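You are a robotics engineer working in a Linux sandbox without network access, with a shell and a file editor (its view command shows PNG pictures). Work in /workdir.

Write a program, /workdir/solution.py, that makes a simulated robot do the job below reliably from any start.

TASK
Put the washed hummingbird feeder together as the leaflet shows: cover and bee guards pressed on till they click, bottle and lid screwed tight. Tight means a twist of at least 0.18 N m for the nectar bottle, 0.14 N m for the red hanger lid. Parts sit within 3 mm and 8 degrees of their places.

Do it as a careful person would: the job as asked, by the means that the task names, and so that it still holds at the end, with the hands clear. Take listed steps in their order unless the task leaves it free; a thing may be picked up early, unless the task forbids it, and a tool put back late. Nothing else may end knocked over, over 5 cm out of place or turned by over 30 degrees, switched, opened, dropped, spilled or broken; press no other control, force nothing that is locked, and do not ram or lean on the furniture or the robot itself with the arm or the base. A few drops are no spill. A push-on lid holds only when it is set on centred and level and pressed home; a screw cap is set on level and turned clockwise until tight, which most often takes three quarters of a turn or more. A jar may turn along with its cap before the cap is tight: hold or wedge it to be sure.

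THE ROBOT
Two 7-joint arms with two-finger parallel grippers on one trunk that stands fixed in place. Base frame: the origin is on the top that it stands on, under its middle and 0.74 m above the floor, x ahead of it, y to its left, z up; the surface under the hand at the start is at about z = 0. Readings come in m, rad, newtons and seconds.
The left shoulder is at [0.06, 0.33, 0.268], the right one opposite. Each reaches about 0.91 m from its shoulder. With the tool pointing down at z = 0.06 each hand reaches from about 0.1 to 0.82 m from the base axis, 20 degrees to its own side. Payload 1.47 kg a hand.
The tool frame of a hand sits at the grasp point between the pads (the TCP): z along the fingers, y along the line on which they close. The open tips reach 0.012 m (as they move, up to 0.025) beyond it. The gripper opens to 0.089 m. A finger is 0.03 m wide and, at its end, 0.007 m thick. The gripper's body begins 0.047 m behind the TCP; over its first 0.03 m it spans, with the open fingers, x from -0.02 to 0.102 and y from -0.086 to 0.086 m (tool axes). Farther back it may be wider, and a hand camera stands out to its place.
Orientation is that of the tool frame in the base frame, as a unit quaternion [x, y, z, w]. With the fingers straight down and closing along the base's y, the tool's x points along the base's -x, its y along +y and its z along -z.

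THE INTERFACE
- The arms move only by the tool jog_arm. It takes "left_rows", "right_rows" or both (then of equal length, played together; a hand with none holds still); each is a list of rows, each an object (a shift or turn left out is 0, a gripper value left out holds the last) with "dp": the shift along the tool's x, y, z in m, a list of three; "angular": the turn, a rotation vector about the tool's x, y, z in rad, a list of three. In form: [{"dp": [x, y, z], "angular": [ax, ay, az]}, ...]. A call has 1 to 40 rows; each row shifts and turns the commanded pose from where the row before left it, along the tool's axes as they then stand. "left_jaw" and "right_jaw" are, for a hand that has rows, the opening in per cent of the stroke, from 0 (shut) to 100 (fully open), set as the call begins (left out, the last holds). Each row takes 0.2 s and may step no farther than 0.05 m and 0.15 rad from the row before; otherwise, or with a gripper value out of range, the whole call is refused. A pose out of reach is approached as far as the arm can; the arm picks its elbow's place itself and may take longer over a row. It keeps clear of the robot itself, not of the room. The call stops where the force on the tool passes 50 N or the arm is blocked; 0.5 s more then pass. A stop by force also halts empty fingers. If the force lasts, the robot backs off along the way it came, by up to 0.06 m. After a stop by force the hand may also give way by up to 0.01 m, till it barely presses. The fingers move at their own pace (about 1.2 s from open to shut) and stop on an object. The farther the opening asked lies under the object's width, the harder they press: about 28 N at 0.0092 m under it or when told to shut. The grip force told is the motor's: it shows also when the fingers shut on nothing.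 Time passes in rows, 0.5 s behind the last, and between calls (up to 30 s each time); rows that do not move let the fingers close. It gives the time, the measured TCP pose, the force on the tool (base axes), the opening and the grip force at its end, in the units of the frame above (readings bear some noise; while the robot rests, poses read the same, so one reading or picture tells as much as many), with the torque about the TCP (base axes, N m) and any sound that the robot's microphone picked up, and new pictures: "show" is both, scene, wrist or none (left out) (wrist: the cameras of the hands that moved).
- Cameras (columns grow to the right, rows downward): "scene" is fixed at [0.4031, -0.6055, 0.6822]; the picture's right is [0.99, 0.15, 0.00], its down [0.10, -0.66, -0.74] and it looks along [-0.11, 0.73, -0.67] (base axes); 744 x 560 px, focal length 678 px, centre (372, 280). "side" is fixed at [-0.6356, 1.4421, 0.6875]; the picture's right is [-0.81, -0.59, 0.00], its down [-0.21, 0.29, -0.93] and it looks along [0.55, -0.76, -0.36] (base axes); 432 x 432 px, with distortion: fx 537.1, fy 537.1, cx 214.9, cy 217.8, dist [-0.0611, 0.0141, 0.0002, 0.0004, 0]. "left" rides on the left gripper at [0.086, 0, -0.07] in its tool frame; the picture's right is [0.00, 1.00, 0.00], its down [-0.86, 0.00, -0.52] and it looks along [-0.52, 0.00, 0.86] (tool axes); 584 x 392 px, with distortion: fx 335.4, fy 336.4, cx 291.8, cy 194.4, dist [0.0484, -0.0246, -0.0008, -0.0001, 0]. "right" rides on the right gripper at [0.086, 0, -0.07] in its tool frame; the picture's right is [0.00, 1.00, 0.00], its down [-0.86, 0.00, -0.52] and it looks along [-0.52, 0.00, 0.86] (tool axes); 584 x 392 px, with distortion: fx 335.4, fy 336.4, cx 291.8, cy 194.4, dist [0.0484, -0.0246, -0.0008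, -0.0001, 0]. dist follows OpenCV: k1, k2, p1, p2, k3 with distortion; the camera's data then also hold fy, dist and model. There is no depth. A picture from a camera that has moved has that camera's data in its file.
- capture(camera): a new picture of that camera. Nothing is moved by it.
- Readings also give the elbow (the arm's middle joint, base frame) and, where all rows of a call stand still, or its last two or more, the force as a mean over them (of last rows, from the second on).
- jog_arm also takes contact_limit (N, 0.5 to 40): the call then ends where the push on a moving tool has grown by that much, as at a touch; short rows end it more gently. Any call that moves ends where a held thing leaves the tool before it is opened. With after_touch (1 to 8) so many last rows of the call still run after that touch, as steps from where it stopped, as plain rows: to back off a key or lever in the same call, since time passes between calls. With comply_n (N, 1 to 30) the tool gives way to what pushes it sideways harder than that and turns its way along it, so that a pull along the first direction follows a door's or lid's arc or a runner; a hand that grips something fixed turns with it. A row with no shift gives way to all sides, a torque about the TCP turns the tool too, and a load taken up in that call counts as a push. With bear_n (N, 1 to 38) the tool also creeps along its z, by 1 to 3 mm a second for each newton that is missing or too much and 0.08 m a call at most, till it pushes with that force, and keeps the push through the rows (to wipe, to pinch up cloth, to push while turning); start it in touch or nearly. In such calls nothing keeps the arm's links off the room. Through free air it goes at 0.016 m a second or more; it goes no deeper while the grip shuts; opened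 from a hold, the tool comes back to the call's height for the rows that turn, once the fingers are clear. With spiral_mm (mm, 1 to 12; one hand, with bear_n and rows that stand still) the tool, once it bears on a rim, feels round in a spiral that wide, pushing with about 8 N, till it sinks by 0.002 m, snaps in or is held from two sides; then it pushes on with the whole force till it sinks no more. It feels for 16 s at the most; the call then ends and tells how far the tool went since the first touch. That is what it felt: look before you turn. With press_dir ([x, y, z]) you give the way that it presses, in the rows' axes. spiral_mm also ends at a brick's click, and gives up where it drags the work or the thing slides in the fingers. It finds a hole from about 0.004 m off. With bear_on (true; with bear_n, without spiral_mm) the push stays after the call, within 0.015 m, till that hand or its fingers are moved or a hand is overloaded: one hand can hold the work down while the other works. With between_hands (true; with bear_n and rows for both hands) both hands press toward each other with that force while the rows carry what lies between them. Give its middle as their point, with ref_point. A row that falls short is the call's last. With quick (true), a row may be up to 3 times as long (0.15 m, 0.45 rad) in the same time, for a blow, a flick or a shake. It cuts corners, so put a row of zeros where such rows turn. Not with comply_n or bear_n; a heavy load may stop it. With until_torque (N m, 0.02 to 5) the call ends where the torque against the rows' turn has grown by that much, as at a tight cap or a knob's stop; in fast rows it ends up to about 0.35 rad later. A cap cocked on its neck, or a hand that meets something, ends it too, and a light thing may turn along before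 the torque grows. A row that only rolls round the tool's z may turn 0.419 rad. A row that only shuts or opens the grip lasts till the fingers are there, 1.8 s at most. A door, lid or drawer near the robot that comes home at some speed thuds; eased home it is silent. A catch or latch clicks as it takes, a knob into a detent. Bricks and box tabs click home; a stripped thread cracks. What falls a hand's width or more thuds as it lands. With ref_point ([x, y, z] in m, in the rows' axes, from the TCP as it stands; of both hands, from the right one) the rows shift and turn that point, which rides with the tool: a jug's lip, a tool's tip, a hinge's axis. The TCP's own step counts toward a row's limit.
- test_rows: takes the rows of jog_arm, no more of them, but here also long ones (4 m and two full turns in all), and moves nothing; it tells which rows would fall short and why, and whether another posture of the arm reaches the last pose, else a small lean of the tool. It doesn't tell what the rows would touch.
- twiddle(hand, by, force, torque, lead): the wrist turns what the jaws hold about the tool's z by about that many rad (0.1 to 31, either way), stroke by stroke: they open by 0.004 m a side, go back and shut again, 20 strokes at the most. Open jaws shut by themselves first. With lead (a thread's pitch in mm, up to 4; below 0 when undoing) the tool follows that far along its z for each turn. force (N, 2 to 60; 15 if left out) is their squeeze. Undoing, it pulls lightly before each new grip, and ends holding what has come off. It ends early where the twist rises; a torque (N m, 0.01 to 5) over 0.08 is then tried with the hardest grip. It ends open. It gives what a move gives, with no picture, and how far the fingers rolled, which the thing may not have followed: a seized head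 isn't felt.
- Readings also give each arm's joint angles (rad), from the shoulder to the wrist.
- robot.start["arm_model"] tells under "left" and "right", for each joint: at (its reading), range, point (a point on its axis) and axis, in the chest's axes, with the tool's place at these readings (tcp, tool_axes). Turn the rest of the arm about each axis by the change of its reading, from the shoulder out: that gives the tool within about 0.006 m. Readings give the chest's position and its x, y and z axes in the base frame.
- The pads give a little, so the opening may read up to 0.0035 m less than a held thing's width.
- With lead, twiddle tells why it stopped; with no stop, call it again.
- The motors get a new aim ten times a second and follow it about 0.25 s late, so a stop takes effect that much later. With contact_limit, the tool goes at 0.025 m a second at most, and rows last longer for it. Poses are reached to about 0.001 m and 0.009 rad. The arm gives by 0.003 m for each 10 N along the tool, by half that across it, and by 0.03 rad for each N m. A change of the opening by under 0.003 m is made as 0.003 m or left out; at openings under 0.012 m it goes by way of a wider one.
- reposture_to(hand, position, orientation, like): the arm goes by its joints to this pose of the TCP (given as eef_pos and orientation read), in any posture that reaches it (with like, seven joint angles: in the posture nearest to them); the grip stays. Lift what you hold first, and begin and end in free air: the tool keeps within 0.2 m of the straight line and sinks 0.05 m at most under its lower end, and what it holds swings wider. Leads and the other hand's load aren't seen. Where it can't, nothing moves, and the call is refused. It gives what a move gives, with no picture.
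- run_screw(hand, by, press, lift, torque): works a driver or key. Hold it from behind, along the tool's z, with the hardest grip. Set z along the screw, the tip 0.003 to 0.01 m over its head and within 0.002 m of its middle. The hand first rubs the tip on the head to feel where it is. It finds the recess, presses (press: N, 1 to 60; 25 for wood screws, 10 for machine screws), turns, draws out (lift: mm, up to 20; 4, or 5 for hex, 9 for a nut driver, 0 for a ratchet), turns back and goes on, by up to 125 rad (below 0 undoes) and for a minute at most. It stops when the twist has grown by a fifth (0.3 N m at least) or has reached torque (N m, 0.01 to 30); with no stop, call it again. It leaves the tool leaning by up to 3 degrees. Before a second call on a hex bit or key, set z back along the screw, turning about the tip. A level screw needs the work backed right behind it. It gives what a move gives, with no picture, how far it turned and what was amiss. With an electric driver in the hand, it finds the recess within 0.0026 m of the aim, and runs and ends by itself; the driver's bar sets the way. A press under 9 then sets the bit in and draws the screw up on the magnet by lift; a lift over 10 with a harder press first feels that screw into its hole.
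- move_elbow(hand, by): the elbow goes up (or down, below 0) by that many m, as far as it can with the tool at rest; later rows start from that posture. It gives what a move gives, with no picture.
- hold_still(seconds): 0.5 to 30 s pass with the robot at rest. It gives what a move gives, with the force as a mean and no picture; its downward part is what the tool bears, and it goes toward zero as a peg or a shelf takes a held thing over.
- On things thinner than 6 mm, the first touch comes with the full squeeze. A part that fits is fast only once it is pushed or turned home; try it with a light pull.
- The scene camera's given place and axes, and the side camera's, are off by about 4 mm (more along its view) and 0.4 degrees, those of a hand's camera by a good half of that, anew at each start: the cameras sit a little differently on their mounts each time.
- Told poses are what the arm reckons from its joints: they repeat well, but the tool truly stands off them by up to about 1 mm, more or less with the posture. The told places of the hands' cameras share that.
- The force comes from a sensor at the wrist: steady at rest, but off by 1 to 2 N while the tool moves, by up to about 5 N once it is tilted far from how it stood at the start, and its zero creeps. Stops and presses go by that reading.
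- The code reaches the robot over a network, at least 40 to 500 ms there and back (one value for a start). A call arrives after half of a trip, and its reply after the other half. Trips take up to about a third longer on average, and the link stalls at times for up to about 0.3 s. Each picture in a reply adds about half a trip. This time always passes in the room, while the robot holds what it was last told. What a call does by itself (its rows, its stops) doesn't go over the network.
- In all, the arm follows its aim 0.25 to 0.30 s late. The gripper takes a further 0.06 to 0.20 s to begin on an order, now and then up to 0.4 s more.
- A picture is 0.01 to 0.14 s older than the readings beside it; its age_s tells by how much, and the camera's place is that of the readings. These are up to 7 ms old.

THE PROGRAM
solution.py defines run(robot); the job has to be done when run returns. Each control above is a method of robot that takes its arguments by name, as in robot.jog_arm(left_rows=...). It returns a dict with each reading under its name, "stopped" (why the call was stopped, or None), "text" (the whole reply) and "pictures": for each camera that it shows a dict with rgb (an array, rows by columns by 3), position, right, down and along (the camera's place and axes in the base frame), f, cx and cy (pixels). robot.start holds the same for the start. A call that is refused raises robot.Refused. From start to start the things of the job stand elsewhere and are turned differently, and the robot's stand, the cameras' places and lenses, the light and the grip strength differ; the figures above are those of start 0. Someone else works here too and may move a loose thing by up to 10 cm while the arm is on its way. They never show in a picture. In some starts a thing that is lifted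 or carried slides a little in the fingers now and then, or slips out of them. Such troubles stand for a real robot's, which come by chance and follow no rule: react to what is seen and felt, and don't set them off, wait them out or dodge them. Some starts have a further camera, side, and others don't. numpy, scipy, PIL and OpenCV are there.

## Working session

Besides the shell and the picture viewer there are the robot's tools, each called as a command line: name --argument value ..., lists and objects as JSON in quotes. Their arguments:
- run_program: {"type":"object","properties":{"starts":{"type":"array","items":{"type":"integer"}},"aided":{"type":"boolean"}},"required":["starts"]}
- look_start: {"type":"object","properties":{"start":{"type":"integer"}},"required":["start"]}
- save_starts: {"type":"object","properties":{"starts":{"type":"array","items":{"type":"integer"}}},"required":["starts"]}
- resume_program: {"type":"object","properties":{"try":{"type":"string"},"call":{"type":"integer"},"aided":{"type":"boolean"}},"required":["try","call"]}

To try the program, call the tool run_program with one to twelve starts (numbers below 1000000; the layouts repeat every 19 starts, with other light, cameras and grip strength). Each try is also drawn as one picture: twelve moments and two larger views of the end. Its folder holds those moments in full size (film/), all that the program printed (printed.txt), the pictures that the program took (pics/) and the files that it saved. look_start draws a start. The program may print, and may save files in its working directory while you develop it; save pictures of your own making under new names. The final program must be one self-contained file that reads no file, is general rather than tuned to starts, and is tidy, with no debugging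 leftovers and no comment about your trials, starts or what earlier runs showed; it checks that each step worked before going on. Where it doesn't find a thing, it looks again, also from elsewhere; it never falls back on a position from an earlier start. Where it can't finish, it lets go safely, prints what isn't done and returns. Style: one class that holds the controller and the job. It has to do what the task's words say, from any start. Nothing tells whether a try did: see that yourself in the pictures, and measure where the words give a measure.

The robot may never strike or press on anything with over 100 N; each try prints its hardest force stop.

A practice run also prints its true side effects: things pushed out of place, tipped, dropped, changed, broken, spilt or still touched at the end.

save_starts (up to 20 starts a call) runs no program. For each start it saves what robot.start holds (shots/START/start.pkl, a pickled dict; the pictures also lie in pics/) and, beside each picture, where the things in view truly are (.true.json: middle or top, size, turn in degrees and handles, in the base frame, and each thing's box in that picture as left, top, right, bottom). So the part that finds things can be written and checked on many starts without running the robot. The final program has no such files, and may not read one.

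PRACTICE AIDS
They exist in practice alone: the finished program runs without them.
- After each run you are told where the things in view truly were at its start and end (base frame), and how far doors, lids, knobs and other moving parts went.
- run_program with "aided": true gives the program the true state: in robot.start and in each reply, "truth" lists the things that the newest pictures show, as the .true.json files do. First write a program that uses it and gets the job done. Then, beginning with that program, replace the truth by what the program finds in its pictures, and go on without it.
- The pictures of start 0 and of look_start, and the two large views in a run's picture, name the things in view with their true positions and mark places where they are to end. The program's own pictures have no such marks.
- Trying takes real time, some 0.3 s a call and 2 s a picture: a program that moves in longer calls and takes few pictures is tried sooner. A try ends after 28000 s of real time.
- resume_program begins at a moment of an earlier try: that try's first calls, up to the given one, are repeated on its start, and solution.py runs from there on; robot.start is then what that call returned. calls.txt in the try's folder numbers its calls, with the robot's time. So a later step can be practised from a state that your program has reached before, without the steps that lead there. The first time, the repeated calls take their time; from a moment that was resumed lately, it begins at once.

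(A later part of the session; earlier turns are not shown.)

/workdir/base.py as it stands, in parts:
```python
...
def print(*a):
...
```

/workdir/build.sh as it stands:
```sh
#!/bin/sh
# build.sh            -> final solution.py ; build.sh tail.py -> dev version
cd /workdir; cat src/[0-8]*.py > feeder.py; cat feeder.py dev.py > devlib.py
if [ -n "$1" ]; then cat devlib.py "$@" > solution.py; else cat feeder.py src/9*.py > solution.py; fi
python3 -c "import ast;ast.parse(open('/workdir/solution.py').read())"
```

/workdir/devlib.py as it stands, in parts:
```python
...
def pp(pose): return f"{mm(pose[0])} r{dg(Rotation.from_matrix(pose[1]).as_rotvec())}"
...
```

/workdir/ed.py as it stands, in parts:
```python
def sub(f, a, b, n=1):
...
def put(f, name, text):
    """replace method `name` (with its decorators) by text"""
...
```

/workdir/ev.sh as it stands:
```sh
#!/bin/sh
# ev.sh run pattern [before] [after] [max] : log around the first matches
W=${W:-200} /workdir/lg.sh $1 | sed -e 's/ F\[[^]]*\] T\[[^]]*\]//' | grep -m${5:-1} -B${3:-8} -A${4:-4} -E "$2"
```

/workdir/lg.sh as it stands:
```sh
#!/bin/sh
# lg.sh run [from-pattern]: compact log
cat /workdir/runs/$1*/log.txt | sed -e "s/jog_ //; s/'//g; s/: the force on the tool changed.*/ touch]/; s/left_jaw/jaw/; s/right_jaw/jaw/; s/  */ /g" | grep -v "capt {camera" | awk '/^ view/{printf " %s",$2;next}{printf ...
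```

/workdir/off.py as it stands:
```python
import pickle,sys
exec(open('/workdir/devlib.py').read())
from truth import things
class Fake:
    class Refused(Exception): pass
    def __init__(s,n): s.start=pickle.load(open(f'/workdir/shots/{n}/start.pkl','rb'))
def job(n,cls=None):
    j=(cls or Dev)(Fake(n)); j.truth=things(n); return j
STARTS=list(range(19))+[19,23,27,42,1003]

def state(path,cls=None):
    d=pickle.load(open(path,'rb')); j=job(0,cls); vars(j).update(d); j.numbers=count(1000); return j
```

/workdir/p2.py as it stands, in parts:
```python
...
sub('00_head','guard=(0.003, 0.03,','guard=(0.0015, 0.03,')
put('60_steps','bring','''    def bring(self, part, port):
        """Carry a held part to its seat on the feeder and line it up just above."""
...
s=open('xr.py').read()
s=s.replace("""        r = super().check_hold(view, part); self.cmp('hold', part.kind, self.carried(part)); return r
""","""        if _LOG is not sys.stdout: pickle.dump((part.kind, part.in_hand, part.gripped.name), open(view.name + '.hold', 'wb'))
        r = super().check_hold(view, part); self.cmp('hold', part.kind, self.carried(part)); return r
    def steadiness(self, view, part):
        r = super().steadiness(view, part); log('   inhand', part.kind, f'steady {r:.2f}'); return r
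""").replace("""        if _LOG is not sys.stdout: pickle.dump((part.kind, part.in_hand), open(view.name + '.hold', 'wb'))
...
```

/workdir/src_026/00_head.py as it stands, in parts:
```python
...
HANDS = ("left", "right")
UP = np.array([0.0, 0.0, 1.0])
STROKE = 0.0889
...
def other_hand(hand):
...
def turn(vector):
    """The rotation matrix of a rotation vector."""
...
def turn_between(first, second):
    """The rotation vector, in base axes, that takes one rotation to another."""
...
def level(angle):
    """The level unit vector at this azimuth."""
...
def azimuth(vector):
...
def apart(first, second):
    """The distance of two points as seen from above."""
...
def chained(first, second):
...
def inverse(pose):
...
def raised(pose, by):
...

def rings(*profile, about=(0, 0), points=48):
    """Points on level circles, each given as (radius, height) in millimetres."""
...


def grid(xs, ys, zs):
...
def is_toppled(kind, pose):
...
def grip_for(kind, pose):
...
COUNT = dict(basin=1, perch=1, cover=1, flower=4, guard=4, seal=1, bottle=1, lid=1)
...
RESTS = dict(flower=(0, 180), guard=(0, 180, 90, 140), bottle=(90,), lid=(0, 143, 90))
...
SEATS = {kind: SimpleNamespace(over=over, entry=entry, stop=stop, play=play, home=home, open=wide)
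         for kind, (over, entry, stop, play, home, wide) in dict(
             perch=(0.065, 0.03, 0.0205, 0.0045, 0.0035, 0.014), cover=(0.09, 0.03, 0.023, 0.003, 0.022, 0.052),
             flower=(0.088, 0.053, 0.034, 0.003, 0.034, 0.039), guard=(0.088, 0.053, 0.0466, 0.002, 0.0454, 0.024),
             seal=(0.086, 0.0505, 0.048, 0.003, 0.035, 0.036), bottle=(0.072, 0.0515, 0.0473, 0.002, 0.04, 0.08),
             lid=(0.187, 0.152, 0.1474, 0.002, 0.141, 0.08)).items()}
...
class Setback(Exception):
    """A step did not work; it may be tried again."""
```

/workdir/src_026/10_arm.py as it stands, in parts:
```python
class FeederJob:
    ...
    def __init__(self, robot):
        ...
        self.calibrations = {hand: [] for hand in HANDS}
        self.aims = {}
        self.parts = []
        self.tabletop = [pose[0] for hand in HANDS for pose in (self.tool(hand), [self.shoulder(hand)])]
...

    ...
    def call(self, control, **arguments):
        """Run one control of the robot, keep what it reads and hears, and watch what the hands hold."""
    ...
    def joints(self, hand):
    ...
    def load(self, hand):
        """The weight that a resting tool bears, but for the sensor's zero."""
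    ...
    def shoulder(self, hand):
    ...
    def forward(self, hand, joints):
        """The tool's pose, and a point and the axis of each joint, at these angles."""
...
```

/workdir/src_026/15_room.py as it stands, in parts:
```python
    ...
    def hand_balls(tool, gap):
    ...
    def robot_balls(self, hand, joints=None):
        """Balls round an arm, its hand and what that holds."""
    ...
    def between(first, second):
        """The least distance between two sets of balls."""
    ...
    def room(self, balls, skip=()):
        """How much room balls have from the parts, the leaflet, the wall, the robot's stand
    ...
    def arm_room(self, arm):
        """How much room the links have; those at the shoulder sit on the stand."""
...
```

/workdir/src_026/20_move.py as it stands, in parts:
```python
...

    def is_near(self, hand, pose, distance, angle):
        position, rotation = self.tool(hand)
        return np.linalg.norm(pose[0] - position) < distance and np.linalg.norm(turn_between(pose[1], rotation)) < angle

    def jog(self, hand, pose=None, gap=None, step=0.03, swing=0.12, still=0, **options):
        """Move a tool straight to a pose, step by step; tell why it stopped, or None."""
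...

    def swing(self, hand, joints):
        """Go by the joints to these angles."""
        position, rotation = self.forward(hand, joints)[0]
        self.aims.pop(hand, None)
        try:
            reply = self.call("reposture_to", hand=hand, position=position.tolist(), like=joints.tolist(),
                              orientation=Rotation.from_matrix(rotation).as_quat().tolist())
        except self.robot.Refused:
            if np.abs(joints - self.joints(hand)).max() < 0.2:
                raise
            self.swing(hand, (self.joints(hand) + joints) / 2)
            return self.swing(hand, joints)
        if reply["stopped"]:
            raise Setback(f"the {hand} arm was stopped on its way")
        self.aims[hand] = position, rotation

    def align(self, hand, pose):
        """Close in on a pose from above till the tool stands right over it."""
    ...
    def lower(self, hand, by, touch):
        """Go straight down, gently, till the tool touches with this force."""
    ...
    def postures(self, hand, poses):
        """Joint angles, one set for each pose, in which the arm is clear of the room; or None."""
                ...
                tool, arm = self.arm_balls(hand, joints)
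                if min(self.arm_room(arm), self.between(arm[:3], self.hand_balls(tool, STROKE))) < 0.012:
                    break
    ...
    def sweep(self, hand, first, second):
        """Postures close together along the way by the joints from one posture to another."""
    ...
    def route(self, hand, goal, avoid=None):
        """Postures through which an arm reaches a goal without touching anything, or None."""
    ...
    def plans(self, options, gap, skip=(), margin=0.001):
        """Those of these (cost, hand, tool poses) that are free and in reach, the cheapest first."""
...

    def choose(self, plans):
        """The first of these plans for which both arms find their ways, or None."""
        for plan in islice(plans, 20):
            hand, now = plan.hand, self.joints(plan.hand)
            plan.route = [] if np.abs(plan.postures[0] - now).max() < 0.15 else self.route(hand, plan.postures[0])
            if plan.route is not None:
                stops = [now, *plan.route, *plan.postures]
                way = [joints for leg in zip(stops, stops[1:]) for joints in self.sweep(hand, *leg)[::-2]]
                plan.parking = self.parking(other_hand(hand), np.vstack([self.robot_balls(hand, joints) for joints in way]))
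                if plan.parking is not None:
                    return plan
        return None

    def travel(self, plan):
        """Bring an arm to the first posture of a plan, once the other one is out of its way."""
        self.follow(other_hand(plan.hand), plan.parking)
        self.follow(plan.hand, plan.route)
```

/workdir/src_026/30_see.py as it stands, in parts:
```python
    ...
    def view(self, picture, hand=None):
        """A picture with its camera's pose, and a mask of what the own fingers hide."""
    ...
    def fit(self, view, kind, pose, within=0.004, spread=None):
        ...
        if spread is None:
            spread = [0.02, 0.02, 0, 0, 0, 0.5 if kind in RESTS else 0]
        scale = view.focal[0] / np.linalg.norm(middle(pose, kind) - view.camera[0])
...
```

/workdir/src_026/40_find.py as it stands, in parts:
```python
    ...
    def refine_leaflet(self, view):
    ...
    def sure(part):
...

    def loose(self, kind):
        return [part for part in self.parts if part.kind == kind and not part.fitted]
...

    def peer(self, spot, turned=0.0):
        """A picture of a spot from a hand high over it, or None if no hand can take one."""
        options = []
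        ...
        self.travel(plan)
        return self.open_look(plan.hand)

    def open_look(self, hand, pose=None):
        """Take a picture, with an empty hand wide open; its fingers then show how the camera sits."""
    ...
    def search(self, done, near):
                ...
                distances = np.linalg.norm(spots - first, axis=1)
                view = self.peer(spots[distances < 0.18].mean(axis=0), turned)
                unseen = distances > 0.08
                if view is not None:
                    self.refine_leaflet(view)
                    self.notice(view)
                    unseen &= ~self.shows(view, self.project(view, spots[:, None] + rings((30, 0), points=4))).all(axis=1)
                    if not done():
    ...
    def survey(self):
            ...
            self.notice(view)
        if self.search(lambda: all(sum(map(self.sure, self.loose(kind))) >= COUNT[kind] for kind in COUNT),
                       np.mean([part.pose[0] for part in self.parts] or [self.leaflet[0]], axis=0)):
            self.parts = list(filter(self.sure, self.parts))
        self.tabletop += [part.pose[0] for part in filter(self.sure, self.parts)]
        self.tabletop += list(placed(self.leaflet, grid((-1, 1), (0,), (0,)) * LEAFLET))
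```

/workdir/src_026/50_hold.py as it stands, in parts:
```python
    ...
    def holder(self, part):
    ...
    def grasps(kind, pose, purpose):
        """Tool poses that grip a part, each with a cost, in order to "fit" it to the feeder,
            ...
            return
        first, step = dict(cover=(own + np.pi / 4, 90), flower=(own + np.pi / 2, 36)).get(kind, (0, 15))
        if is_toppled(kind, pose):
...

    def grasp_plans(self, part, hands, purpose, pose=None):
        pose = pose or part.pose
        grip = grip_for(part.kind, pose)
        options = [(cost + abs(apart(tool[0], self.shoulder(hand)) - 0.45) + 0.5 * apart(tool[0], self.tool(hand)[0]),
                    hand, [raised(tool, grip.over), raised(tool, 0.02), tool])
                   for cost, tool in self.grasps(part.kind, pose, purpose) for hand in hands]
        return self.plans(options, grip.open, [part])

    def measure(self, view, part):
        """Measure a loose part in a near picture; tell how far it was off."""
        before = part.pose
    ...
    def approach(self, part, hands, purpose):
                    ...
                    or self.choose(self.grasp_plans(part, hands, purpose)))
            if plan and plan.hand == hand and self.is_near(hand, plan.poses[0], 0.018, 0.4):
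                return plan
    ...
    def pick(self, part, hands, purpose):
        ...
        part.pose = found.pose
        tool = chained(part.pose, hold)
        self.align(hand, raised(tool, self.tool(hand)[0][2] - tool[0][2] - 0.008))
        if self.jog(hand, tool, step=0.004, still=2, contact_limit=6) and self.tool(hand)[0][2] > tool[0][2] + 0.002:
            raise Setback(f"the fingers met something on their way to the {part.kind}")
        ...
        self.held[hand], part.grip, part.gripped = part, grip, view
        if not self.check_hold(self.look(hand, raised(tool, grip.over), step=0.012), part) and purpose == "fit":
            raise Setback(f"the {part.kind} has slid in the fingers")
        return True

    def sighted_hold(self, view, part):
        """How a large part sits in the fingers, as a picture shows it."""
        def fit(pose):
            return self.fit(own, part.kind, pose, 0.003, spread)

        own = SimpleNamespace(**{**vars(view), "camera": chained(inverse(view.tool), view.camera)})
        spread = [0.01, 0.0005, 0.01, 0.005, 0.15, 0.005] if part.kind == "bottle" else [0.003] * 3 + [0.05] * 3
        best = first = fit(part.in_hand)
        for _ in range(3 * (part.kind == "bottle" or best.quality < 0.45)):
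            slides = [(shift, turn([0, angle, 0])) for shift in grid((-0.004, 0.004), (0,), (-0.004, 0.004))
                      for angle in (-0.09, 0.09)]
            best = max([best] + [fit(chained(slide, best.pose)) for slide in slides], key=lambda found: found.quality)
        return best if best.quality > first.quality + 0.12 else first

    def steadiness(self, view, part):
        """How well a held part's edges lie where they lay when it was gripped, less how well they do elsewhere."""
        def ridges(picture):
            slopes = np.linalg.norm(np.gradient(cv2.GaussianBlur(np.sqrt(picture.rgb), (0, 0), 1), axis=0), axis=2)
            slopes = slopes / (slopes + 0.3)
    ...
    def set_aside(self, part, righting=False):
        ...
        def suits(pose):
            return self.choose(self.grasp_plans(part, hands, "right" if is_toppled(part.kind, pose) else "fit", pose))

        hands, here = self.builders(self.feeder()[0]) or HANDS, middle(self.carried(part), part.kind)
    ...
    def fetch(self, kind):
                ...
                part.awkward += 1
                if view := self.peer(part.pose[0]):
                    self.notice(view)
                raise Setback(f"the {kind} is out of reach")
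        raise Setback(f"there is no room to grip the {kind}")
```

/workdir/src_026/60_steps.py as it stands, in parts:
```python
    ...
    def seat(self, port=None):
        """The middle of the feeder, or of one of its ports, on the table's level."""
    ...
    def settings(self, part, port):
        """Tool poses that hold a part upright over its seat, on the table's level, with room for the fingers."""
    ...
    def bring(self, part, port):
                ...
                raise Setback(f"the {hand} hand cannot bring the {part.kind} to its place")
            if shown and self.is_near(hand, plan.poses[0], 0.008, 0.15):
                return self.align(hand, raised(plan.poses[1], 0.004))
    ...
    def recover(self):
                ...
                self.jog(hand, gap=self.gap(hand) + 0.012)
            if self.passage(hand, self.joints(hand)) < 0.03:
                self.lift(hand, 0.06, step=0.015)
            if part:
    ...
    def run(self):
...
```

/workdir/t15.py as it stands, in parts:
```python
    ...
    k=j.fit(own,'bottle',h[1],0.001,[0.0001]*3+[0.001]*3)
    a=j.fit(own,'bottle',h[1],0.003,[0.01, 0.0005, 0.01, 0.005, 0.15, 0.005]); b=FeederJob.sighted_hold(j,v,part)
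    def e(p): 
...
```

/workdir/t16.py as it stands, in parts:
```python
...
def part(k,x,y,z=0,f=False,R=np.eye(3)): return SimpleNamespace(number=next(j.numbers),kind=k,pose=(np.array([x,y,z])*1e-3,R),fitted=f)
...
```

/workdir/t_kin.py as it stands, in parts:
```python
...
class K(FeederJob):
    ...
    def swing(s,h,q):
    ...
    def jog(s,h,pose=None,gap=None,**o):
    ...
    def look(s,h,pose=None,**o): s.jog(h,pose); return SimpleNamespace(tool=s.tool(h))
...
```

```bash
cd /workdir && cat > p.py <<'E'
from ed import *
sub('00_head','''def rings(''','''def stood_off(tool, by):
    """A tool pose raised and, as far as it is tilted, drawn back."""
    return tool[0] + by * UP - 0.03 * tool[1][:, 2] * [1, 1, 0], tool[1]


def is_close(first, second, distance, angle):
    return (np.linalg.norm(first[0] - second[0]) < distance
            and np.linalg.norm(turn_between(first[1], second[1])) < angle)


def rings(''')
sub('10_arm','''        self.aims = {}
''','''        self.barred = {hand: [] for hand in HANDS}
        self.aims = {}
        self.grips_tried = []
''')
put('15_room','passage','''    def leeway(self, hand, joints, balls):
        """How much room an arm has from itself and, as it were, from the postures that it could not reach."""
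        barred = [0.1 * np.abs(joints - other)[:6].max() - 0.01 for other in self.barred[hand]]
        return min([self.between(balls[:3], balls[8:]), *barred])

    def passage(self, hand, joints):
        """How much room an arm has in this posture, from the table and from itself too."""
        balls = self.robot_balls(hand, joints)
        return min(self.arm_room(balls), (balls[:, 2] - balls[:, 3]).min(), self.leeway(hand, joints, balls))
''')
sub('20_move','''    def is_near(self, hand, pose, distance, angle):
        position, rotation = self.tool(hand)
        return np.linalg.norm(pose[0] - position) < distance and np.linalg.norm(turn_between(pose[1], rotation)) < angle

''','')
put('20_move','swing','''    def swing(self, hand, joints):
        """Go by the joints to these angles, in shorter hops if need be; tell whether the arm got there."""
        position, rotation = pose = self.forward(hand, joints)[0]
        self.aims.pop(hand, None)
        try:
            reply = self.call("reposture_to", hand=hand, position=position.tolist(), like=joints.tolist(),
                              orientation=Rotation.from_matrix(rotation).as_quat().tolist())
        except self.robot.Refused:
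            if np.abs(joints - self.joints(hand)).max() > 0.25:
                return self.swing(hand, (self.joints(hand) + joints) / 2) and self.swing(hand, joints)
            self.jog(hand, pose, step=0.015)
            return is_close(self.tool(hand), pose, 0.015, 0.15)
        if reply["stopped"]:
            raise Setback(f"the {hand} arm was stopped on its way")
        self.aims[hand] = pose
        return True
''')
sub('20_move','''                self.swing(hand, joints)

    def parking''','''                if not self.swing(hand, joints):
                    self.barred[hand] += [joints, goal]
                    raise Setback(f"the {hand} arm finds no way")

    def parking''')
sub('20_move','''self.between(arm[:3], self.hand_balls(tool, STROKE))) < 0.012''','''self.leeway(hand, joints, np.r_[arm, self.hand_balls(tool, STROKE)])) < 0.012''')
sub('30_see','''0.5 if kind in RESTS else 0]''','''0.5 if kind == "flower" or abs(pose[1][2, 2]) < 0.99 else 0]''')
sub('50_hold','''.get(kind, (0, 15))''','''.get(
            kind, (0, 7.5 if purpose == "move" else 15))''')
put('50_hold','grasp_plans','''    def grasp_plans(self, part, hands, purpose, pose=None):
        """Plans for gripping a part; a grip that has been tried on it before ranks lower."""
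        pose = pose or part.pose
        grip, options = grip_for(part.kind, pose), []
        for (cost, tool), hand in product(self.grasps(part.kind, pose, purpose), hands):
            cost += abs(apart(tool[0], self.shoulder(hand)) - 0.45) + 0.5 * apart(tool[0], self.tool(hand)[0])
            cost += 0.3 * sum(is_close(tool, tried, 0.01, 0.1) for tried in self.grips_tried)
            options.append((cost, hand, [stood_off(tool, grip.over), raised(tool, 0.02), tool]))
        return self.plans(options, grip.open, [part])
''')
sub('50_hold','''self.is_near(hand, plan.poses[0], 0.018, 0.4)''','''is_close(self.tool(hand), plan.poses[0], 0.018, 0.4)''')
sub('60_steps','''self.is_near(hand, plan.poses[0], 0.008, 0.15)''','''is_close(self.tool(hand), plan.poses[0], 0.008, 0.15)''')
sub('50_hold','''        tool = chained(part.pose, hold)
''','''        tool = chained(part.pose, hold)
        self.grips_tried.append(tool)
''')
sub('50_hold','''        if not self.check_hold(self.look(hand, raised(tool, grip.over), step=0.012), part) and purpose == "fit":
''','''        self.jog(hand, raised(tool, 0.02), step=0.01)
        if not self.check_hold(self.look(hand, stood_off(tool, grip.over), step=0.015), part) and purpose == "fit":
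''')
put('50_hold','sighted_hold','''    def sighted_hold(self, view, part):
        """How a large part sits in the fingers: as it was known to, unless a picture clearly shows otherwise."""
        def fit(pose):
            return self.fit(own, part.kind, pose, 0.003, spread)

        own = SimpleNamespace(**{**vars(view), "camera": chained(inverse(view.tool), view.camera)})
        spread = [0.01, 0.0005, 0.01, 0.005, 0.15, 0.005] if part.kind == "bottle" else [0.003] * 3 + [0.05] * 3
        kept = self.fit(own, part.kind, part.in_hand, 0.001, [0.0001] * 3 + [0.001] * 3)
        best = near = fit(part.in_hand)
        for _ in range(3 * (part.kind == "bottle" or best.quality < 0.45)):
            slides = [(shift, turn([0, angle, 0])) for shift in grid((-0.004, 0.004), (0,), (-0.004, 0.004))
                      for angle in (-0.09, 0.09)]
            best = max([best] + [fit(chained(slide, best.pose)) for slide in slides], key=lambda found: found.quality)
        for found in (near, best):
            if found.quality > kept.quality + 0.12:
                kept = found
        return kept
''')
sub('60_steps','''            if self.passage(hand, self.joints(hand)) < 0.03:
''','''            balls = self.robot_balls(hand)[12:]
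            if min(self.room(balls), *(balls[:, 2] - balls[:, 3])) < 0.03:
''')
sub('40_find','''        if self.search(lambda: all(sum(map(self.sure, self.loose(kind))) >= COUNT[kind] for kind in COUNT),
                       np.mean([part.pose[0] for part in self.parts] or [self.leaflet[0]], axis=0)):
            self.parts = list(filter(self.sure, self.parts))
''','''        for part in sorted(self.parts, key=lambda part: -part.trust):
            if part in self.parts and part.trust > 0.55 and not self.sure(part) and self.lacks(part.kind):
                self.inspect(part.pose[0])
        if self.search(lambda: not any(map(self.lacks, COUNT)), self.leaflet[0] / 2):
            self.parts = [part for kind, number in COUNT.items() for part in sorted(
                filter(self.sure, self.loose(kind)), key=lambda part: -part.trust)[:number]]
''')
sub('40_find','''    def loose(self''','''    def lacks(self, kind):
        return sum(map(self.sure, self.loose(kind))) < COUNT[kind]

    def loose(self''')
sub('40_find','''    def peer(self, spot, turned=0.0):
        """A picture of a spot from a hand high over it, or None if no hand can take one."""''','''    def inspect(self, spot, turned=0.0):
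        """Look at a spot from a hand high over it; give the picture, or None if no hand can take one."""''')
sub('40_find','''        return self.open_look(plan.hand)
''','''        view = self.open_look(plan.hand)
        self.refine_leaflet(view)
        self.notice(view)
        return view
''')
sub('40_find','''self.peer(spots[''','''self.inspect(spots[''')
sub('40_find','''                    self.refine_leaflet(view)
                    self.notice(view)
                    unseen''','''                    unseen''')
sub('50_hold','''                if view := self.peer(part.pose[0]):
                    self.notice(view)
''','''                self.inspect(part.pose[0])
''')
E
python3 p.py; cat kin.sh; grep -n "peer\|is_near\|swing" t_kin.py | head; sh kin.sh 2>&1 | tail -25
```

```text
cd /workdir; ./build.sh xb.py; (timeout 550 python3 t_kin.py 0 1 2 3 4 5 6 7 8 > /tmp/a.txt 2>&1 & timeout 550 python3 t_kin.py 9 10 11 12 13 14 15 16 17 18 > /tmp/b.txt 2>&1; wait); cat /tmp/a.txt /tmp/b.txt | sed 's/<The feeder is put together.>/OK/; s/<Not done.*/FAIL/'
18:    def swing(s,h,q):
31:        s.swing(h,q); s.hops-=1; return 'x'
45:            if s.from_leaflet(np.array([spot]))[0]>0 and s.peer(np.array(spot)) is None: s.out.append(f'nopeer{spot}')
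Traceback (most recent call last):
  File "/workdir/t_kin.py", line 70, in <module>
    t0=time.time(); k=K(Fake(n),n); k.run(); print(n,f'{time.time()-t0:.0f}s hops{k.hops}',k.worst,' '.join(k.out),flush=True)
                                    ~~~~~^^
  File "<string>", line 1762, in run
  File "/workdir/t_kin.py", line 45, in survey
    if s.from_leaflet(np.array([spot]))[0]>0 and s.peer(np.array(spot)) is None: s.out.append(f'nopeer{spot}')
                                                 ^^^^^^
AttributeError: 'K' object has no attribute 'peer'
Traceback (most recent call last):
  File "/workdir/t_kin.py", line 70, in <module>
    t0=time.time(); k=K(Fake(n),n); k.run(); print(n,f'{time.time()-t0:.0f}s hops{k.hops}',k.worst,' '.join(k.out),flush=True)
                                    ~~~~~^^
  File "<string>", line 1762, in run
  File "/workdir/t_kin.py", line 45, in survey
    if s.from_leaflet(np.array([spot]))[0]>0 and s.peer(np.array(spot)) is None: s.out.append(f'nopeer{spot}')
                                                 ^^^^^^
AttributeError: 'K' object has no attribute 'peer'
```

```bash
cd /workdir && cat t_kin.py
```

```text
exec(open('/workdir/off.py').read())
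AX={}
def bottle_yaw(n):
    j=job(n); best=None
    for c in('left','right','scene'):
        v=j.view(j.readings['pictures'][c],c if c in HANDS else None); m=j.fit_unturned(v,'bottle',np.array(j.true('bottle')[0]['centre']))
        if best is None or m.quality*m.seen>best.quality*best.seen: best=m
    return best.pose
class K(FeederJob):
    def __init__(s,robot,n,shift=None):
        super().__init__(robot); s.n=n; s.out=[]; s.hops=0; s.worst=(1,''); s.where=''
    def setq(s,h,q):
        p,R=s.forward(h,q)[0]; s.readings[h+'_eef_pos']=p; s.readings[h+'_orientation']=Rotation.from_matrix(R).as_quat(); s.readings[h+'_joint angles']=q
    def note(s,h):
        b=s.robot_balls(h); o=s.between(b,s.robot_balls(HANDS[h=='left'])); w=(s.from_leaflet(b[:,:3])-b[:,3]).min(); st=s.between(b[3:],s.stand)
        for v,t in((o-.02,'other'),(w+(s.hops<1),'leaf'),(st,'stand')):
            if v<s.worst[0]: s.worst=(round(float(v),3),t,s.where)
    def swing(s,h,q):
        for a in s.sweep(h,s.joints(h),q): s.setq(h,a); s.note(h)
        s.hops+=1
    def jog(s,h,pose=None,gap=None,**o):
        if gap is not None: s.readings[h+'_finger_gap']=max(gap,s.width if gap<.027 and s.width and not(gap in(.02,.022,.014,.024)) else 0)
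        if pose is not None:
            q=s.solve(h,pose,near=s.joints(h))
            if q is None: s.out.append(f'JOGFAIL({s.where})'); return
            s.setq(h,q); s.note(h)
    width=0
    def roll(s,h,a,step,**o):
        q=s.joints(h); q[6]+=a*np.sign(s.forward(h,q)[2][6]@s.tool(h)[1][:,2])
        if abs(q[6])>3.0: s.out.append('J7!')
        s.swing(h,q); s.hops-=1; return 'x'
    def look(s,h,pose=None,**o): s.jog(h,pose); return SimpleNamespace(tool=s.tool(h))
    open_look=look
    def survey(s):
        d=job(s.n); T=[t for t in d.truth if t['name']=='leaflet'][0]; s.note_leaflet((np.r_[T['centre'][:2],0],turn(T['yaw']*DEGREE*UP))); s.parts=[]
        for k in COUNT:
            for t in d.true(k): s.parts.append(SimpleNamespace(number=next(s.numbers),kind=k,pose=bottle_yaw(s.n) if k=='bottle' else d.true_pose(t),fitted=False,blur=0,trust=1,in_hand=None,tight=False,awkward=0))
        if os.environ.get('TOP'):
            rng=np.random.default_rng(s.n)
            for p in s.parts:
                if p.kind in RIGHTING and rng.random()<.6: p.pose=resting(p.kind,p.pose[0],tipped(rng.uniform(0,6.28),rng.choice(RESTS[p.kind][1:])*DEGREE))
        s.tabletop+=[p.pose[0] for p in s.parts]+list(placed(s.leaflet, grid((-1, 1), (0,), (0,)) * LEAFLET))
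        if len(s.parts)!=14: s.out.append(f'only{len(s.parts)}')
        for spot in ((.3,.1,0),(.7,0,0),(.4,-.3,0),(.1,.2,0)):
            if s.from_leaflet(np.array([spot]))[0]>0 and s.peer(np.array(spot)) is None: s.out.append(f'nopeer{spot}')
    def search(s,done,near): return done()
    def forget(s,p): pass
    def notice(s,v): return []
    def measure(s,v,p): s.width=grip_for(p.kind,p.pose).width; s.where=p.kind
    def measure_feeder(s,v): return True
    def is_seated(s,v,p): return True
    def take_hold(s,*a): pass
    def check_hold(s,*a): return True
    def fit(s,v,k,pose,*a): return SimpleNamespace(pose=pose,quality=1,seen=1)
    def spokes(s,v,pose): return pose
    def press(s,*a): return True
    def sink(s,part): s.lift(s.holder(part),SEATS[part.kind].stop-s.height(part))
    def screw_in(s,h,k): s.roll(h,4.4,0); s.roll(h,-4.4,0); s.lift(h,SCREWS[k.kind].palm-s.tool(h)[0][2])
    def tighten(s,*a): pass
    def pick(s,part,hands,direct):
        r=super().pick(part,hands,direct)
        if r:
            h=s.holder(part); t=dg(np.arccos(-s.tool(h)[1][2,2]))
            s.out.append(f"{part.kind[:2]}{h[0].upper()}"+('' if direct=='fit' else f'[{direct[0]}{t:.0f}]'))
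        return r
    def put_down(s,part,*a):
        p=s.carried(part)[0]; super().put_down(part,*a); s.out.append(f'>{dg(np.arccos(part.pose[1][2,2].clip(-1,1))):.0f}' if part.kind in RIGHTING else '>')
    def report(s,t): s.out.append('<'+t+'>')
for n in map(int,sys.argv[1:] or range(19)):
    t0=time.time(); k=K(Fake(n),n); k.run(); print(n,f'{time.time()-t0:.0f}s hops{k.hops}',k.worst,' '.join(k.out),flush=True)
```

```bash
cd /workdir && sed -i 's/s.peer(/s.inspect(/; s/        s.hops+=1$/        s.hops+=1; return True/; s/    def notice(s,v): return \[\]/    def notice(s,v): return []\n    def refine_leaflet(s,v): pass/' t_kin.py && sh kin.sh 2>&1 | tail -25 | cut -c1-260
```

```text
0 6s hops56 (0.008, 'leaf', 'flower') peL coL flL flL flL flL guL guR guR guR seR boR liR OK
1 6s hops57 (0.019, 'leaf', 'flower') baL > peL coR flL flL flL flL guL guL guL guL seL boR liL OK
9 9s hops68 (0.012, 'leaf', 'guard') peL coR flR flR flR flR guL guR guL guL[m22] >0 guL seR boR[m0] > boR liL OK
10 6s hops67 (0.034, 'leaf', 'flower') baL > peL coR flR flL flL flL guL guL guL guL seL boR liR OK
11 11s hops76 (0.013, 'other', 'lid') peL[m0] > peR coR flR flL[m0] >0 flR flL[m0] >0 flR flL[m0] >0 flR guR guR guR guR seR boR liR OK
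12 12s hops79 (0.011, 'other', 'guard') baL > peL coL flL flL flL flL guL guL guR[m0] >0 guL guL seL[m55] > seL boR[m0] > boL liL OK
13 14s hops72 (-0.003, 'other', 'flower') peL coL flL flR flR flR guR guL guL[m33] >0 guL guL[m33] >0 guL seL[m22] > seL boR liR OK
14 17s hops66 (0.007, 'other', 'flower') peL coL flL flL flL flR[m45] >0 flL guL guL guL guL seR[m12] > seR boL liL OK
15 11s hops70 (0.0, 'leaf', '') peL[m22] > peL coL flL flL flL flR[m22] >0 flR guR guR guL guL seL boR liR OK
16 6s hops59 (0.028, 'stand', 'seal') baL > peL coR[m0] > coL flL flL flL flL guL guL guL guL seL boL liL OK
17 6s hops54 (0.014, 'leaf', 'flower') peL coL flL flL flL flL guL guL guL guR seR boR liL OK
18 9s hops66 (0.005, 'stand', 'guard') baL > peL coL flL flL flL flL guL guL guL[m55] >0 guL guR seR boL liR OK
```

```bash
cd /workdir && cat /tmp/a.txt | tail -5 | cut -c1-200; timeout -s INT 60 python3 t_kin.py 2 2>&1 | tail -22 | cut -c1-200
```

```text
0 6s hops56 (0.008, 'leaf', 'flower') peL coL flL flL flL flL guL guR guR guR seR boR liR <The feeder is put together.>
1 6s hops57 (0.019, 'leaf', 'flower') baL > peL coR flL flL flL flL guL guL guL guL seL boR liL <The feeder is put together.>
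Traceback (most recent call last):
  File "/workdir/t_kin.py", line 71, in <module>
    t0=time.time(); k=K(Fake(n),n); k.run(); print(n,f'{time.time()-t0:.0f}s hops{k.hops}',k.worst,' '.join(k.out),flush=True)
                                    ~~~~~^^
  File "<string>", line 1761, in run
  File "<string>", line 1731, in recover
  File "<string>", line 1408, in set_aside
  File "/workdir/t_kin.py", line 68, in put_down
    p=s.carried(part)[0]; super().put_down(part,*a); s.out.append(f'>{dg(np.arccos(part.pose[1][2,2].clip(-1,1))):.0f}' if part.kind in RIGHTING else '>')
                          ~~~~~~~~~~~~~~~~^^^^^^^^^
  File "<string>", line 1380, in put_down
  File "<string>", line 647, in choose
  File "<string>", line 1381, in <genexpr>
  File "<string>", line 1403, in suits
  File "<string>", line 653, in choose
  File "<string>", line 628, in parking
  File "<string>", line 627, in <genexpr>
  File "<string>", line 592, in route
  File "<string>", line 569, in detours
  File "<string>", line 372, in solve
  File "<string>", line 357, in forward
KeyboardInterrupt
```

```bash
cd /workdir && cat > t21.py <<'E'
import sys; sys.argv=sys.argv[:1]+['2']
src=open('t_kin.py').read().split('for n in map(int')[0]; exec(src)
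class K2(K):
    def report(s,t):
        print(' '.join(s.out),t); print({h:np.round(s.joints(h),2) for h in HANDS}, pp(s.feeder()))
        part=s.held['left'] or s.held['right']; hand=s.holder(part); seat=SEATS[part.kind]; print(part.kind,hand,pp(part.in_hand), s.wall)
        feeder=[o for o in s.parts if o.fitted]
        for back in (.065,0):
          options = [(0, hand, [(tool[0] + seat.over * UP - back * level(azimuth(tool[1][:, 2])), tool[1]),raised(tool, seat.entry), raised(tool, seat.stop)]) for tool in s.settings(part, None)]
          for p in s.plans(options,seat.open,feeder):
            r=s.route(hand,p.postures[0]); print(back,pp(p.poses[0]),np.round(p.postures[0],2),r and len(r), s.choose([p]) is not None)
        raise SystemExit
K2(Fake(2),2).run()
E
python3 t21.py
```

```text
peL coL flL flL flL flL guL guL guL guR[m0] >0 guL seL boR[m0] > boL Setback in placing bottle 1 of 1: the left hand cannot bring the bottle to its place
{'left': array([ 1.39,  1.03,  0.  ,  0.89, -0.49,  1.84,  2.46]), 'right': array([-0.  , -0.33,  0.  ,  1.57,  0.  ,  1.9 ,  1.35])} [421. 306.   0.] r[ 0.  0. 60.]
bottle left [56.5  0.  64.5] r[-166.3   -0.    68.9] (array([1., 0., 0.]), np.float64(0.7945))
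0.065 [456.3 367.2 157.6] r[128.7  74.3 -53.3] [-0.37  0.32  0.    1.92  0.46  1.57  0.51] 2 False
0.065 [471.  356.  157.6] r[140.8  58.3 -58.3] [-0.28  0.43  0.    1.74  0.35  1.68  0.41] 2 False
0.065 [439.3 374.3 157.6] r[115.4  88.5 -47.8] [-0.45  0.19  0.    2.11  0.57  1.45  0.6 ] 2 False
0.065 [482.2 341.3 157.6] r[151.2  40.5 -62.6] [-0.18  0.53  0.    1.59  0.25  1.77  0.3 ] 2 False
0.065 [421.  376.7 157.6] r[100.8 100.8 -41.8] [-0.52  0.03  0.    2.32  0.68  1.32  0.69] 2 False
0.065 [489.2 324.3 157.6] r[159.8  21.  -66.2] [-0.07  0.59  0.    1.48  0.14  1.84  0.17] 2 False
0.065 [402.7 374.2 157.6] r[ 85.4 111.3 -35.4] [-0.57 -0.14  0.    2.52  0.81  1.19  0.78] 2 False
0.065 [491.7 306.  157.6] r[166.3   0.  -68.9] [0.04 0.62 0.   1.43 0.03 1.87 0.04] 2 False
0.065 [385.7 367.2 157.6] r[ 69.2 119.8 -28.7] [-0.57 -0.35  0.    2.73  0.95  1.06  0.91] 2 False
0.065 [489.3 287.7 157.6] r[-159.8   21.    66.2] [ 0.15  0.61  0.    1.45 -0.08  1.86 -0.1 ] 2 False
0.065 [371.  356.  157.6] r[ 52.4 126.5 -21.7] [-0.49 -0.6   0.    2.94  1.08  0.88  1.1 ] 2 False
0.065 [482.2 270.7 157.6] r[-151.2   40.5   62.6] [ 0.26  0.56  0.    1.53 -0.19  1.81 -0.24] 1 False
0.065 [471.  256.  157.6] r[-140.8   58.3   58.3] [ 0.36  0.48  0.    1.66 -0.3   1.73 -0.36] 1 False
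0.065 [456.3 244.8 157.6] r[-128.7   74.3   53.3] [ 0.46  0.38  0.    1.83 -0.4   1.62 -0.46] 1 False
0.065 [439.3 237.8 157.6] r[-115.4   88.5   47.8] [ 0.55  0.26  0.    2.01 -0.51  1.51 -0.56] 1 False
0.065 [421.  235.3 157.6] r[-100.8  100.8   41.8] [ 0.62  0.11  0.    2.21 -0.62  1.39 -0.65] 1 False
0.065 [359.8 270.7 157.6] r[-35.2 131.2  14.6] [ 1.08 -0.83 -0.5   3.01 -1.36  1.12 -1.12] 2 False
0.065 [402.7 237.7 157.6] r[-85.4 111.3  35.4] [ 0.68 -0.05  0.    2.42 -0.75  1.26 -0.73] 1 False
0.065 [371.  256.  157.6] r[-52.4 126.5  21.7] [ 0.68 -0.46  0.    2.84 -1.01  0.98 -0.99] 1 False
0.065 [385.7 244.8 157.6] r[-69.2 119.8  28.7] [ 0.71 -0.24  0.    2.63 -0.88  1.13 -0.84] 1 False
0 [423.8 310.9 157.6] r[128.7  74.3 -53.3] [-0.28  0.17  0.    2.13  0.52  1.48  0.55] 2 False
0 [425.  310.  157.6] r[140.8  58.3 -58.3] [-0.21  0.26  0.    1.99  0.4   1.58  0.44] 2 False
0 [422.5 311.5 157.6] r[115.4  88.5 -47.8] [-0.33  0.07  0.    2.27  0.64  1.36  0.66] 2 False
0 [425.9 308.8 157.6] r[151.2  40.5 -62.6] [-0.13  0.33  0.    1.89  0.28  1.67  0.31] 2 False
0 [421.  311.7 157.6] r[100.8 100.8 -41.8] [-0.36 -0.05  0.    2.43  0.78  1.23  0.76] 2 False
0 [426.5 307.5 157.6] r[159.8  21.  -66.2] [-0.05  0.38  0.    1.81  0.15  1.72  0.18] 2 False
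0 [419.5 311.5 157.6] r[ 85.4 111.3 -35.4] [-0.36 -0.19  0.    2.59  0.92  1.08  0.87] 2 False
0 [426.7 306.  157.6] r[166.3   0.  -68.9] [0.04 0.4  0.   1.78 0.03 1.75 0.04] 2 False
0 [418.2 310.9 157.6] r[ 69.2 119.8 -28.7] [-0.32 -0.33  0.    2.74  1.08  0.9   1.  ] 2 False
0 [426.5 304.5 157.6] r[-159.8   21.    66.2] [ 0.13  0.39  0.    1.79 -0.09  1.74 -0.11] 2 False
0 [417.  310.  157.6] r[ 52.4 126.5 -21.7] [-0.19 -0.47  0.    2.87  1.26  0.66  1.15] 2 False
0 [425.9 303.2 157.6] r[-151.2   40.5   62.6] [ 0.22  0.36  0.    1.84 -0.21  1.7  -0.24] 2 False
0 [425.  302.  157.6] r[-140.8   58.3   58.3] [ 0.3   0.3   0.    1.94 -0.33  1.63 -0.37] 2 False
0 [415.5 307.5 157.6] r[ 17.6 134.   -7.3] [ 0.91 -1.77 -1.5   3.03 -1.94  1.1  -2.55] None False
0 [423.8 301.1 157.6] r[-128.7   74.3   53.3] [ 0.38  0.22  0.    2.06 -0.45  1.53 -0.49] 2 False
0 [415.3 306.  157.6] r[ -0. 135.   0.] [ 0.76 -0.87 -1.    2.98 -1.91  0.48 -1.74] 2 False
0 [422.5 300.5 157.6] r[-115.4   88.5   47.8] [ 0.44  0.12  0.    2.2  -0.58  1.42 -0.6 ] 2 False
0 [415.5 304.5 157.6] r[-17.6 134.    7.3] [ 0.52 -0.63 -0.5   2.96 -1.72  0.46 -1.36] 1 False
0 [421.  300.3 157.6] r[-100.8  100.8   41.8] [ 0.48  0.01  0.    2.35 -0.71  1.3  -0.71] 2 False
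0 [416.1 303.2 157.6] r[-35.2 131.2  14.6] [ 0.23 -0.52  0.    2.91 -1.36  0.52 -1.23] 1 False
0 [419.5 300.5 157.6] r[-85.4 111.3  35.4] [ 0.5  -0.12  0.    2.51 -0.85  1.16 -0.81] 2 False
0 [417.  302.  157.6] r[-52.4 126.5  21.7] [ 0.4  -0.4   0.    2.8  -1.17  0.79 -1.07] 2 False
0 [418.2 301.1 157.6] r[-69.2 119.8  28.7] [ 0.48 -0.26  0.    2.66 -1.    1.   -0.93] 2 False
```

```bash
cd /workdir && cat > t21.py <<'E'
import sys; sys.argv=sys.argv[:1]+['2']
src=open('t_kin.py').read().split('for n in map(int')[0]; exec(src)
class K2(K):
    def report(s,t):
        part=s.held['left'] or s.held['right']; hand=s.holder(part); seat=SEATS[part.kind]
        print(pp(s.tool(hand)), s.between(s.robot_balls('left'),s.robot_balls('right')))
        feeder=[o for o in s.parts if o.fitted]; back=.065
        options = [(0, hand, [(tool[0] + seat.over * UP - back * level(azimuth(tool[1][:, 2])), tool[1]),raised(tool, seat.entry), raised(tool, seat.stop)]) for tool in s.settings(part, None)]
        for p in list(s.plans(options,seat.open,feeder))[::5]:
            r=s.route(hand,p.postures[0]); stops=[s.joints(hand),*r,*p.postures]
            balls=np.vstack([s.robot_balls(hand,q) for leg in zip(stops,stops[1:]) for q in s.sweep(hand,*leg)[::-2]])
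            own=s.robot_balls('right'); print(np.round(r,2), s.between(own[3:],balls), s.between(own[:3],balls), s.route(hand,p.postures[0],own))
        raise SystemExit
K2(Fake(2),2).run()
E
python3 t21.py
```

```text
[ 279.  -196.2  113.7] r[-128.8  -74.3  -53.4] 0.004335696858657617
[[-0.38  0.26  0.    1.86  0.46  1.68  0.56]
 [-0.37  0.32  0.    1.92  0.46  1.57  0.51]] 0.08334328720483009 0.004335696858657617 [array([-0.3786,  0.2553,  0.    ,  1.8592,  0.4567,  1.6801,  0.5631]), array([-0.3713,  0.3195,  0.    ,  1.918 ,  0.4583,  1.567 ,  0.5141])]
[[-0.07  0.55  0.    1.4   0.14  1.96  0.19]
 [-0.07  0.59  0.    1.48  0.14  1.84  0.17]] 0.08116566544054826 0.004335696858657617 [array([-0.073 ,  0.5489,  0.    ,  1.4041,  0.1441,  1.9613,  0.1896]), array([-0.0708,  0.5916,  0.    ,  1.4817,  0.1398,  1.842 ,  0.1737])]
[[-0.54 -0.74  0.    2.89  0.94  1.01  1.28]
 [-0.49 -0.6   0.    2.94  1.08  0.88  1.1 ]] 0.07658785929166592 0.004335696858657617 [array([-0.5353, -0.7379,  0.    ,  2.8887,  0.9449,  1.0069,  1.2818]), array([-0.4937, -0.5974,  0.    ,  2.9406,  1.0771,  0.8774,  1.1017])]
[[ 0.62  0.11  0.    2.21 -0.62  1.39 -0.65]] 0.0827542912834176 0.008491980626903178 [array([ 0.6224,  0.1133,  0.    ,  2.2126, -0.6243,  1.3855, -0.6459])]
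```

```bash
cd /workdir && cat > p.py <<'E'
from ed import *
put('20_move','choose','''    def choose(self, plans):
        """The first of these plans for which both arms find their ways, or None."""
        for plan in islice(plans, 20):
            hand, now = plan.hand, self.joints(plan.hand)
            plan.route = [] if np.abs(plan.postures[0] - now).max() < 0.15 else self.route(hand, plan.postures[0])
            if plan.route is None:
                continue
            stops = [now, *plan.route, *plan.postures]
            way = [joints for leg in zip(stops, stops[1:]) for joints in self.sweep(hand, *leg)[::-2]]
            plan.parking = self.parking(other_hand(hand), np.vstack([self.robot_balls(hand, joints) for joints in way]))
            if plan.parking is not None:
                return plan
            # If the other arm cannot make way, there may be a way round it.
            other = self.robot_balls(other_hand(hand))
            if all(self.between(self.robot_balls(hand, joints), other) > 0.03 for joints in plan.postures):
                plan.parking, plan.route = [], self.route(hand, plan.postures[0], other)
                if plan.route:
                    return plan
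        return None
''')
sub('50_hold','''            return self.choose(self.grasp_plans(part, hands, "right" if is_toppled(part.kind, pose) else "fit", pose))
''','''            purpose = "right" if is_toppled(part.kind, pose) else "fit"
            return self.choose(islice(self.grasp_plans(part, hands, purpose, pose), 4))
''')
E
python3 p.py; sh kin.sh 2>&1 | tail -25 | cut -c1-60,200-260; TOP=1 sh kin.sh 2>&1 | awk '{printf "%s %s %s %s|", $1,$2,$4,$NF; if (/Setback/) print}' | cut -c1-1500
```

```text
0 6s hops56 (0.008, 'leaf', 'flower') peL coL flL flL flL fl
1 6s hops57 (0.019, 'leaf', 'flower') baL > peL coR flL flL 
2 9s hops64 (-0.018, 'other', 'bottle') peL coL flL flL flL 
3 5s hops55 (0.019, 'leaf', 'guard') peL coL flL flL flL flL
4 11s hops73 (0.017, 'leaf', 'guard') baR > peL coR[m33] > c
5 7s hops60 (0.012, 'leaf', 'flower') peL coL flL flL flR fl
6 13s hops61 (0.016, 'leaf', 'flower') peL coL flL flL flL f
7 6s hops61 (0.018, 'stand', 'bottle') peR coR flL flL flL f
8 7s hops58 (0.02, 'stand', 'lid') peL coL flR[m0] >0 flL fl
9 9s hops68 (0.012, 'leaf', 'guard') peL coR flR flR flR flR
10 6s hops67 (0.034, 'leaf', 'flower') baL > peL coR flR flL
11 11s hops76 (0.013, 'other', 'lid') peL[m0] > peR coR flR 
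12 12s hops79 (0.011, 'other', 'guard') baL > peL coL flL fl
13 14s hops72 (-0.003, 'other', 'flower') peL coL flL flR fl
14 17s hops66 (0.007, 'other', 'flower') peL coL flL flL flL
15 11s hops70 (0.0, 'leaf', '') peL[m22] > peL coL flL flL f
16 7s hops59 (0.028, 'stand', 'seal') baL > peL coR[m0] > co
17 6s hops54 (0.014, 'leaf', 'flower') peL coL flL flL flL f
18 9s hops66 (0.005, 'stand', 'guard') baL > peL coL flL flL
0 12s (0.008, OK|1 11s (0.019, OK|2 11s (-0.018, OK|3 13s (0.018, OK|4 15s (0.014, OK|5 11s (0.013, OK|6 13s (0.015, OK|7 18s (-0.007, OK|8 14s (0.019, OK|9 13s (0.012, OK|10 11s (0.022, OK|11 15s (0.007, OK|12 16s (0.011, OK|13 17s (-0.003, OK|14 28s (0.003, OK|15 15s (0.0, OK|16 10s (0.011, OK|17 8s (0.013, OK|18 12s (-0.001, OK|
```

```bash
cd /workdir && ./ev.sh 025_start10_ "seal slipped" 1 1 >/dev/null 2>&1; W=170 sed -e "s/jog_ //; s/'//g; s/  */ /g; s/ F\[[^]]*\] T\[[^]]*\]//" runs/025_start10/log.txt | grep -B9 -A6 "seal slipped" | cut -c1-150; python3 - <<'E'
import pickle,glob
seen=None
for f in sorted(glob.glob('/workdir/runs/025_start10/v*.pkl'))[95:]:
    d=pickle.load(open(f,'rb'))
    T=[(t['centre'],t['tilt']) for t in d['truth'] if 'seal' in t['name']]+[t['centre'] for t in d['truth'] if 'cover' in t['name']]
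    if T!=seen and len(T)>1: print(f[-8:],T); seen=T
E
```

```text
318 t636 {contact_limit: 6} l [452.1 225.4 26.5] yaw-210 z[-0.2 -0.2] gap45.2/0.0 
319 t638 {left_jaw: 0.0} l [452.1 225.5 26.8] yaw-210 z[-0.2 -0.2] gap15.1/27.6 
320 t639 l [452.2 225.5 26.8] yaw-210 z[-0.2 -0.2] gap15.1/28.4 
 view v099
321 t642 l [452.2 225.7 86.7] yaw-210 z[-0.2 -0.2] gap15.1/28.1 
 view v100
 inhand seal steady 0.19
 hold seal [452.2 225.6 59.9] r[-0.1 -0. -0. ] true-own [0.8 0.4 0.1] yaw 13.0 tilt 1
 FORGET seal [452.2 225.5 0. ] r[0. 0. 0.]
## Setback in placing seal 1 of 1: the seal slipped out of the left hand
322 t645 {left_jaw: 13.5} l [280.6 -30.3 112.8] yaw-254 z[0. 0.3] gap11.9/0.1 
323 t648 repo l [450.6 336.7 212.1] yaw-236 z[-0.1 0.6] gap11.9/0.1 q[-0.06 -0.24 0.04 2.34 0. 1.04 2.16] 
324 t650 repo l [224.9 616.1 300.2] yaw-217 z[0.1 0.2] gap11.9/0.1 q[-1.05 -0.51 0. 2.31 0. 1.34 1.44] 
325 t651 repo r [ 381.2 -454.7 313.5] yaw22 z[ 9. -3.6] gap88.7/0.0 q[-0.36 -0.6 -0.01 2.38 -0.01 1.19 -0.76] 
326 t653 repo r [ 400.5 -222.5 332.5] yaw38 z[18.6 5.6] gap88.7/0.0 q[ 0.3 -0.7 0.01 2.46 -0. 1.04 -0.38] 
327 t654 repo r [262.4 -24.9 356.4] yaw56 z[16.2 23.5] gap88.7/0.0 q[ 0.96 -0.8 0.02 2.53 0.02 0.89 -0.01] 
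v096.pkl [([0.453, 0.225, 0.003], 0), [0.283, -0.029, 0.038]]
v099.pkl [([0.453, 0.225, 0.003], 1), [0.283, -0.029, 0.038]]
v100.pkl [([0.453, 0.226, 0.063], 1), [0.283, -0.029, 0.038]]
v101.pkl [([0.281, -0.031, 0.047], 132), [0.283, -0.029, 0.038]]
```

```bash
cd /workdir && grep -h "NEW" runs/026*/log.txt | sed 's/\[.*\]//' | awk '{k=$3" "($5=="None"?"scene":"hand")" "$2; sub("q","",$6); a[k]=a[k]" "$6} END{for(k in a) print k":"a[k]}' | sort | python3 -c "
import sys
for l in sys.stdin:
    k,v=l.split(':'); v=sorted(map(float,v.split())); print(k,len(v),v[:7] if 'true' in k else v[-7:])"; grep -h "survey trust" runs/02[56]*/log.txt | awk '{sub("trust","",$2); print $4,$2}' | sort | awk '{n[$1]++; if(n[$1]<=6) a[$1]=a[$1]" "$2} END{for(k in a) print k,a[k]}'
```

```text
basin hand true 2 [0.65, 0.83]
basin scene true 11 [0.74, 0.84, 0.85, 0.88, 0.88, 0.89, 0.9]
bottle hand FALSE 5 [0.45, 0.46, 0.48, 0.48, 0.5]
bottle hand true 1 [0.98]
bottle scene FALSE 16 [0.53, 0.53, 0.55, 0.56, 0.57, 0.58, 0.7]
bottle scene true 10 [0.86, 0.95, 0.97, 0.98, 0.98, 0.99, 1.0]
cover hand true 3 [0.71, 0.9, 1.0]
cover scene true 10 [0.59, 0.92, 0.93, 0.95, 0.97, 0.97, 0.97]
flower hand FALSE 1 [0.7]
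flower hand true 5 [0.91, 0.95, 1.0, 1.0, 1.0]
flower scene FALSE 8 [0.71, 0.71, 0.74, 0.75, 1.0, 1.0, 1.0]
flower scene true 44 [0.83, 0.86, 0.97, 0.97, 0.97, 1.0, 1.0]
guard hand FALSE 4 [0.5, 0.5, 0.5, 0.5]
guard hand true 16 [0.75, 0.75, 0.85, 0.9, 0.95, 1.0, 1.0]
guard scene FALSE 8 [0.5, 0.55, 0.55, 0.95, 1.0, 1.0, 1.0]
guard scene true 46 [0.5, 0.65, 0.75, 0.75, 0.75, 0.75, 0.76]
lid hand true 3 [1.0, 1.0, 1.0]
lid scene FALSE 3 [0.7, 0.8, 0.85]
lid scene true 9 [0.89, 0.9, 0.96, 1.0, 1.0, 1.0, 1.0]
perch hand true 5 [0.57, 0.9, 0.93, 0.94, 0.95]
perch scene true 7 [0.73, 0.83, 0.87, 0.92, 0.94, 0.95, 0.95]
seal hand FALSE 9 [0.47, 0.48, 0.48, 0.5, 0.5, 0.52, 0.54]
seal hand true 3 [0.67, 0.81, 0.91]
seal scene FALSE 8 [0.47, 0.53, 0.6, 0.69, 0.7, 0.73, 0.8]
seal scene true 15 [0.57, 0.68, 0.9, 0.92, 0.92, 0.93, 1.0]
guard  0.69 0.73 0.84 0.84 0.88 0.91
flower  0.64 0.64 0.93 0.94 0.94 0.94
basin  0.76 0.77 0.78 0.80 0.80 0.81
lid  0.80 0.87 0.90 0.90 0.92 0.94
perch  0.51 0.77 0.79 0.81 0.82 0.85
seal  0.60 0.62 0.63 0.75 0.75 0.81
cover  0.75 0.79 0.80 0.81 0.83 0.84
bottle  0.81 0.81 0.81 0.89 0.89 0.91
```

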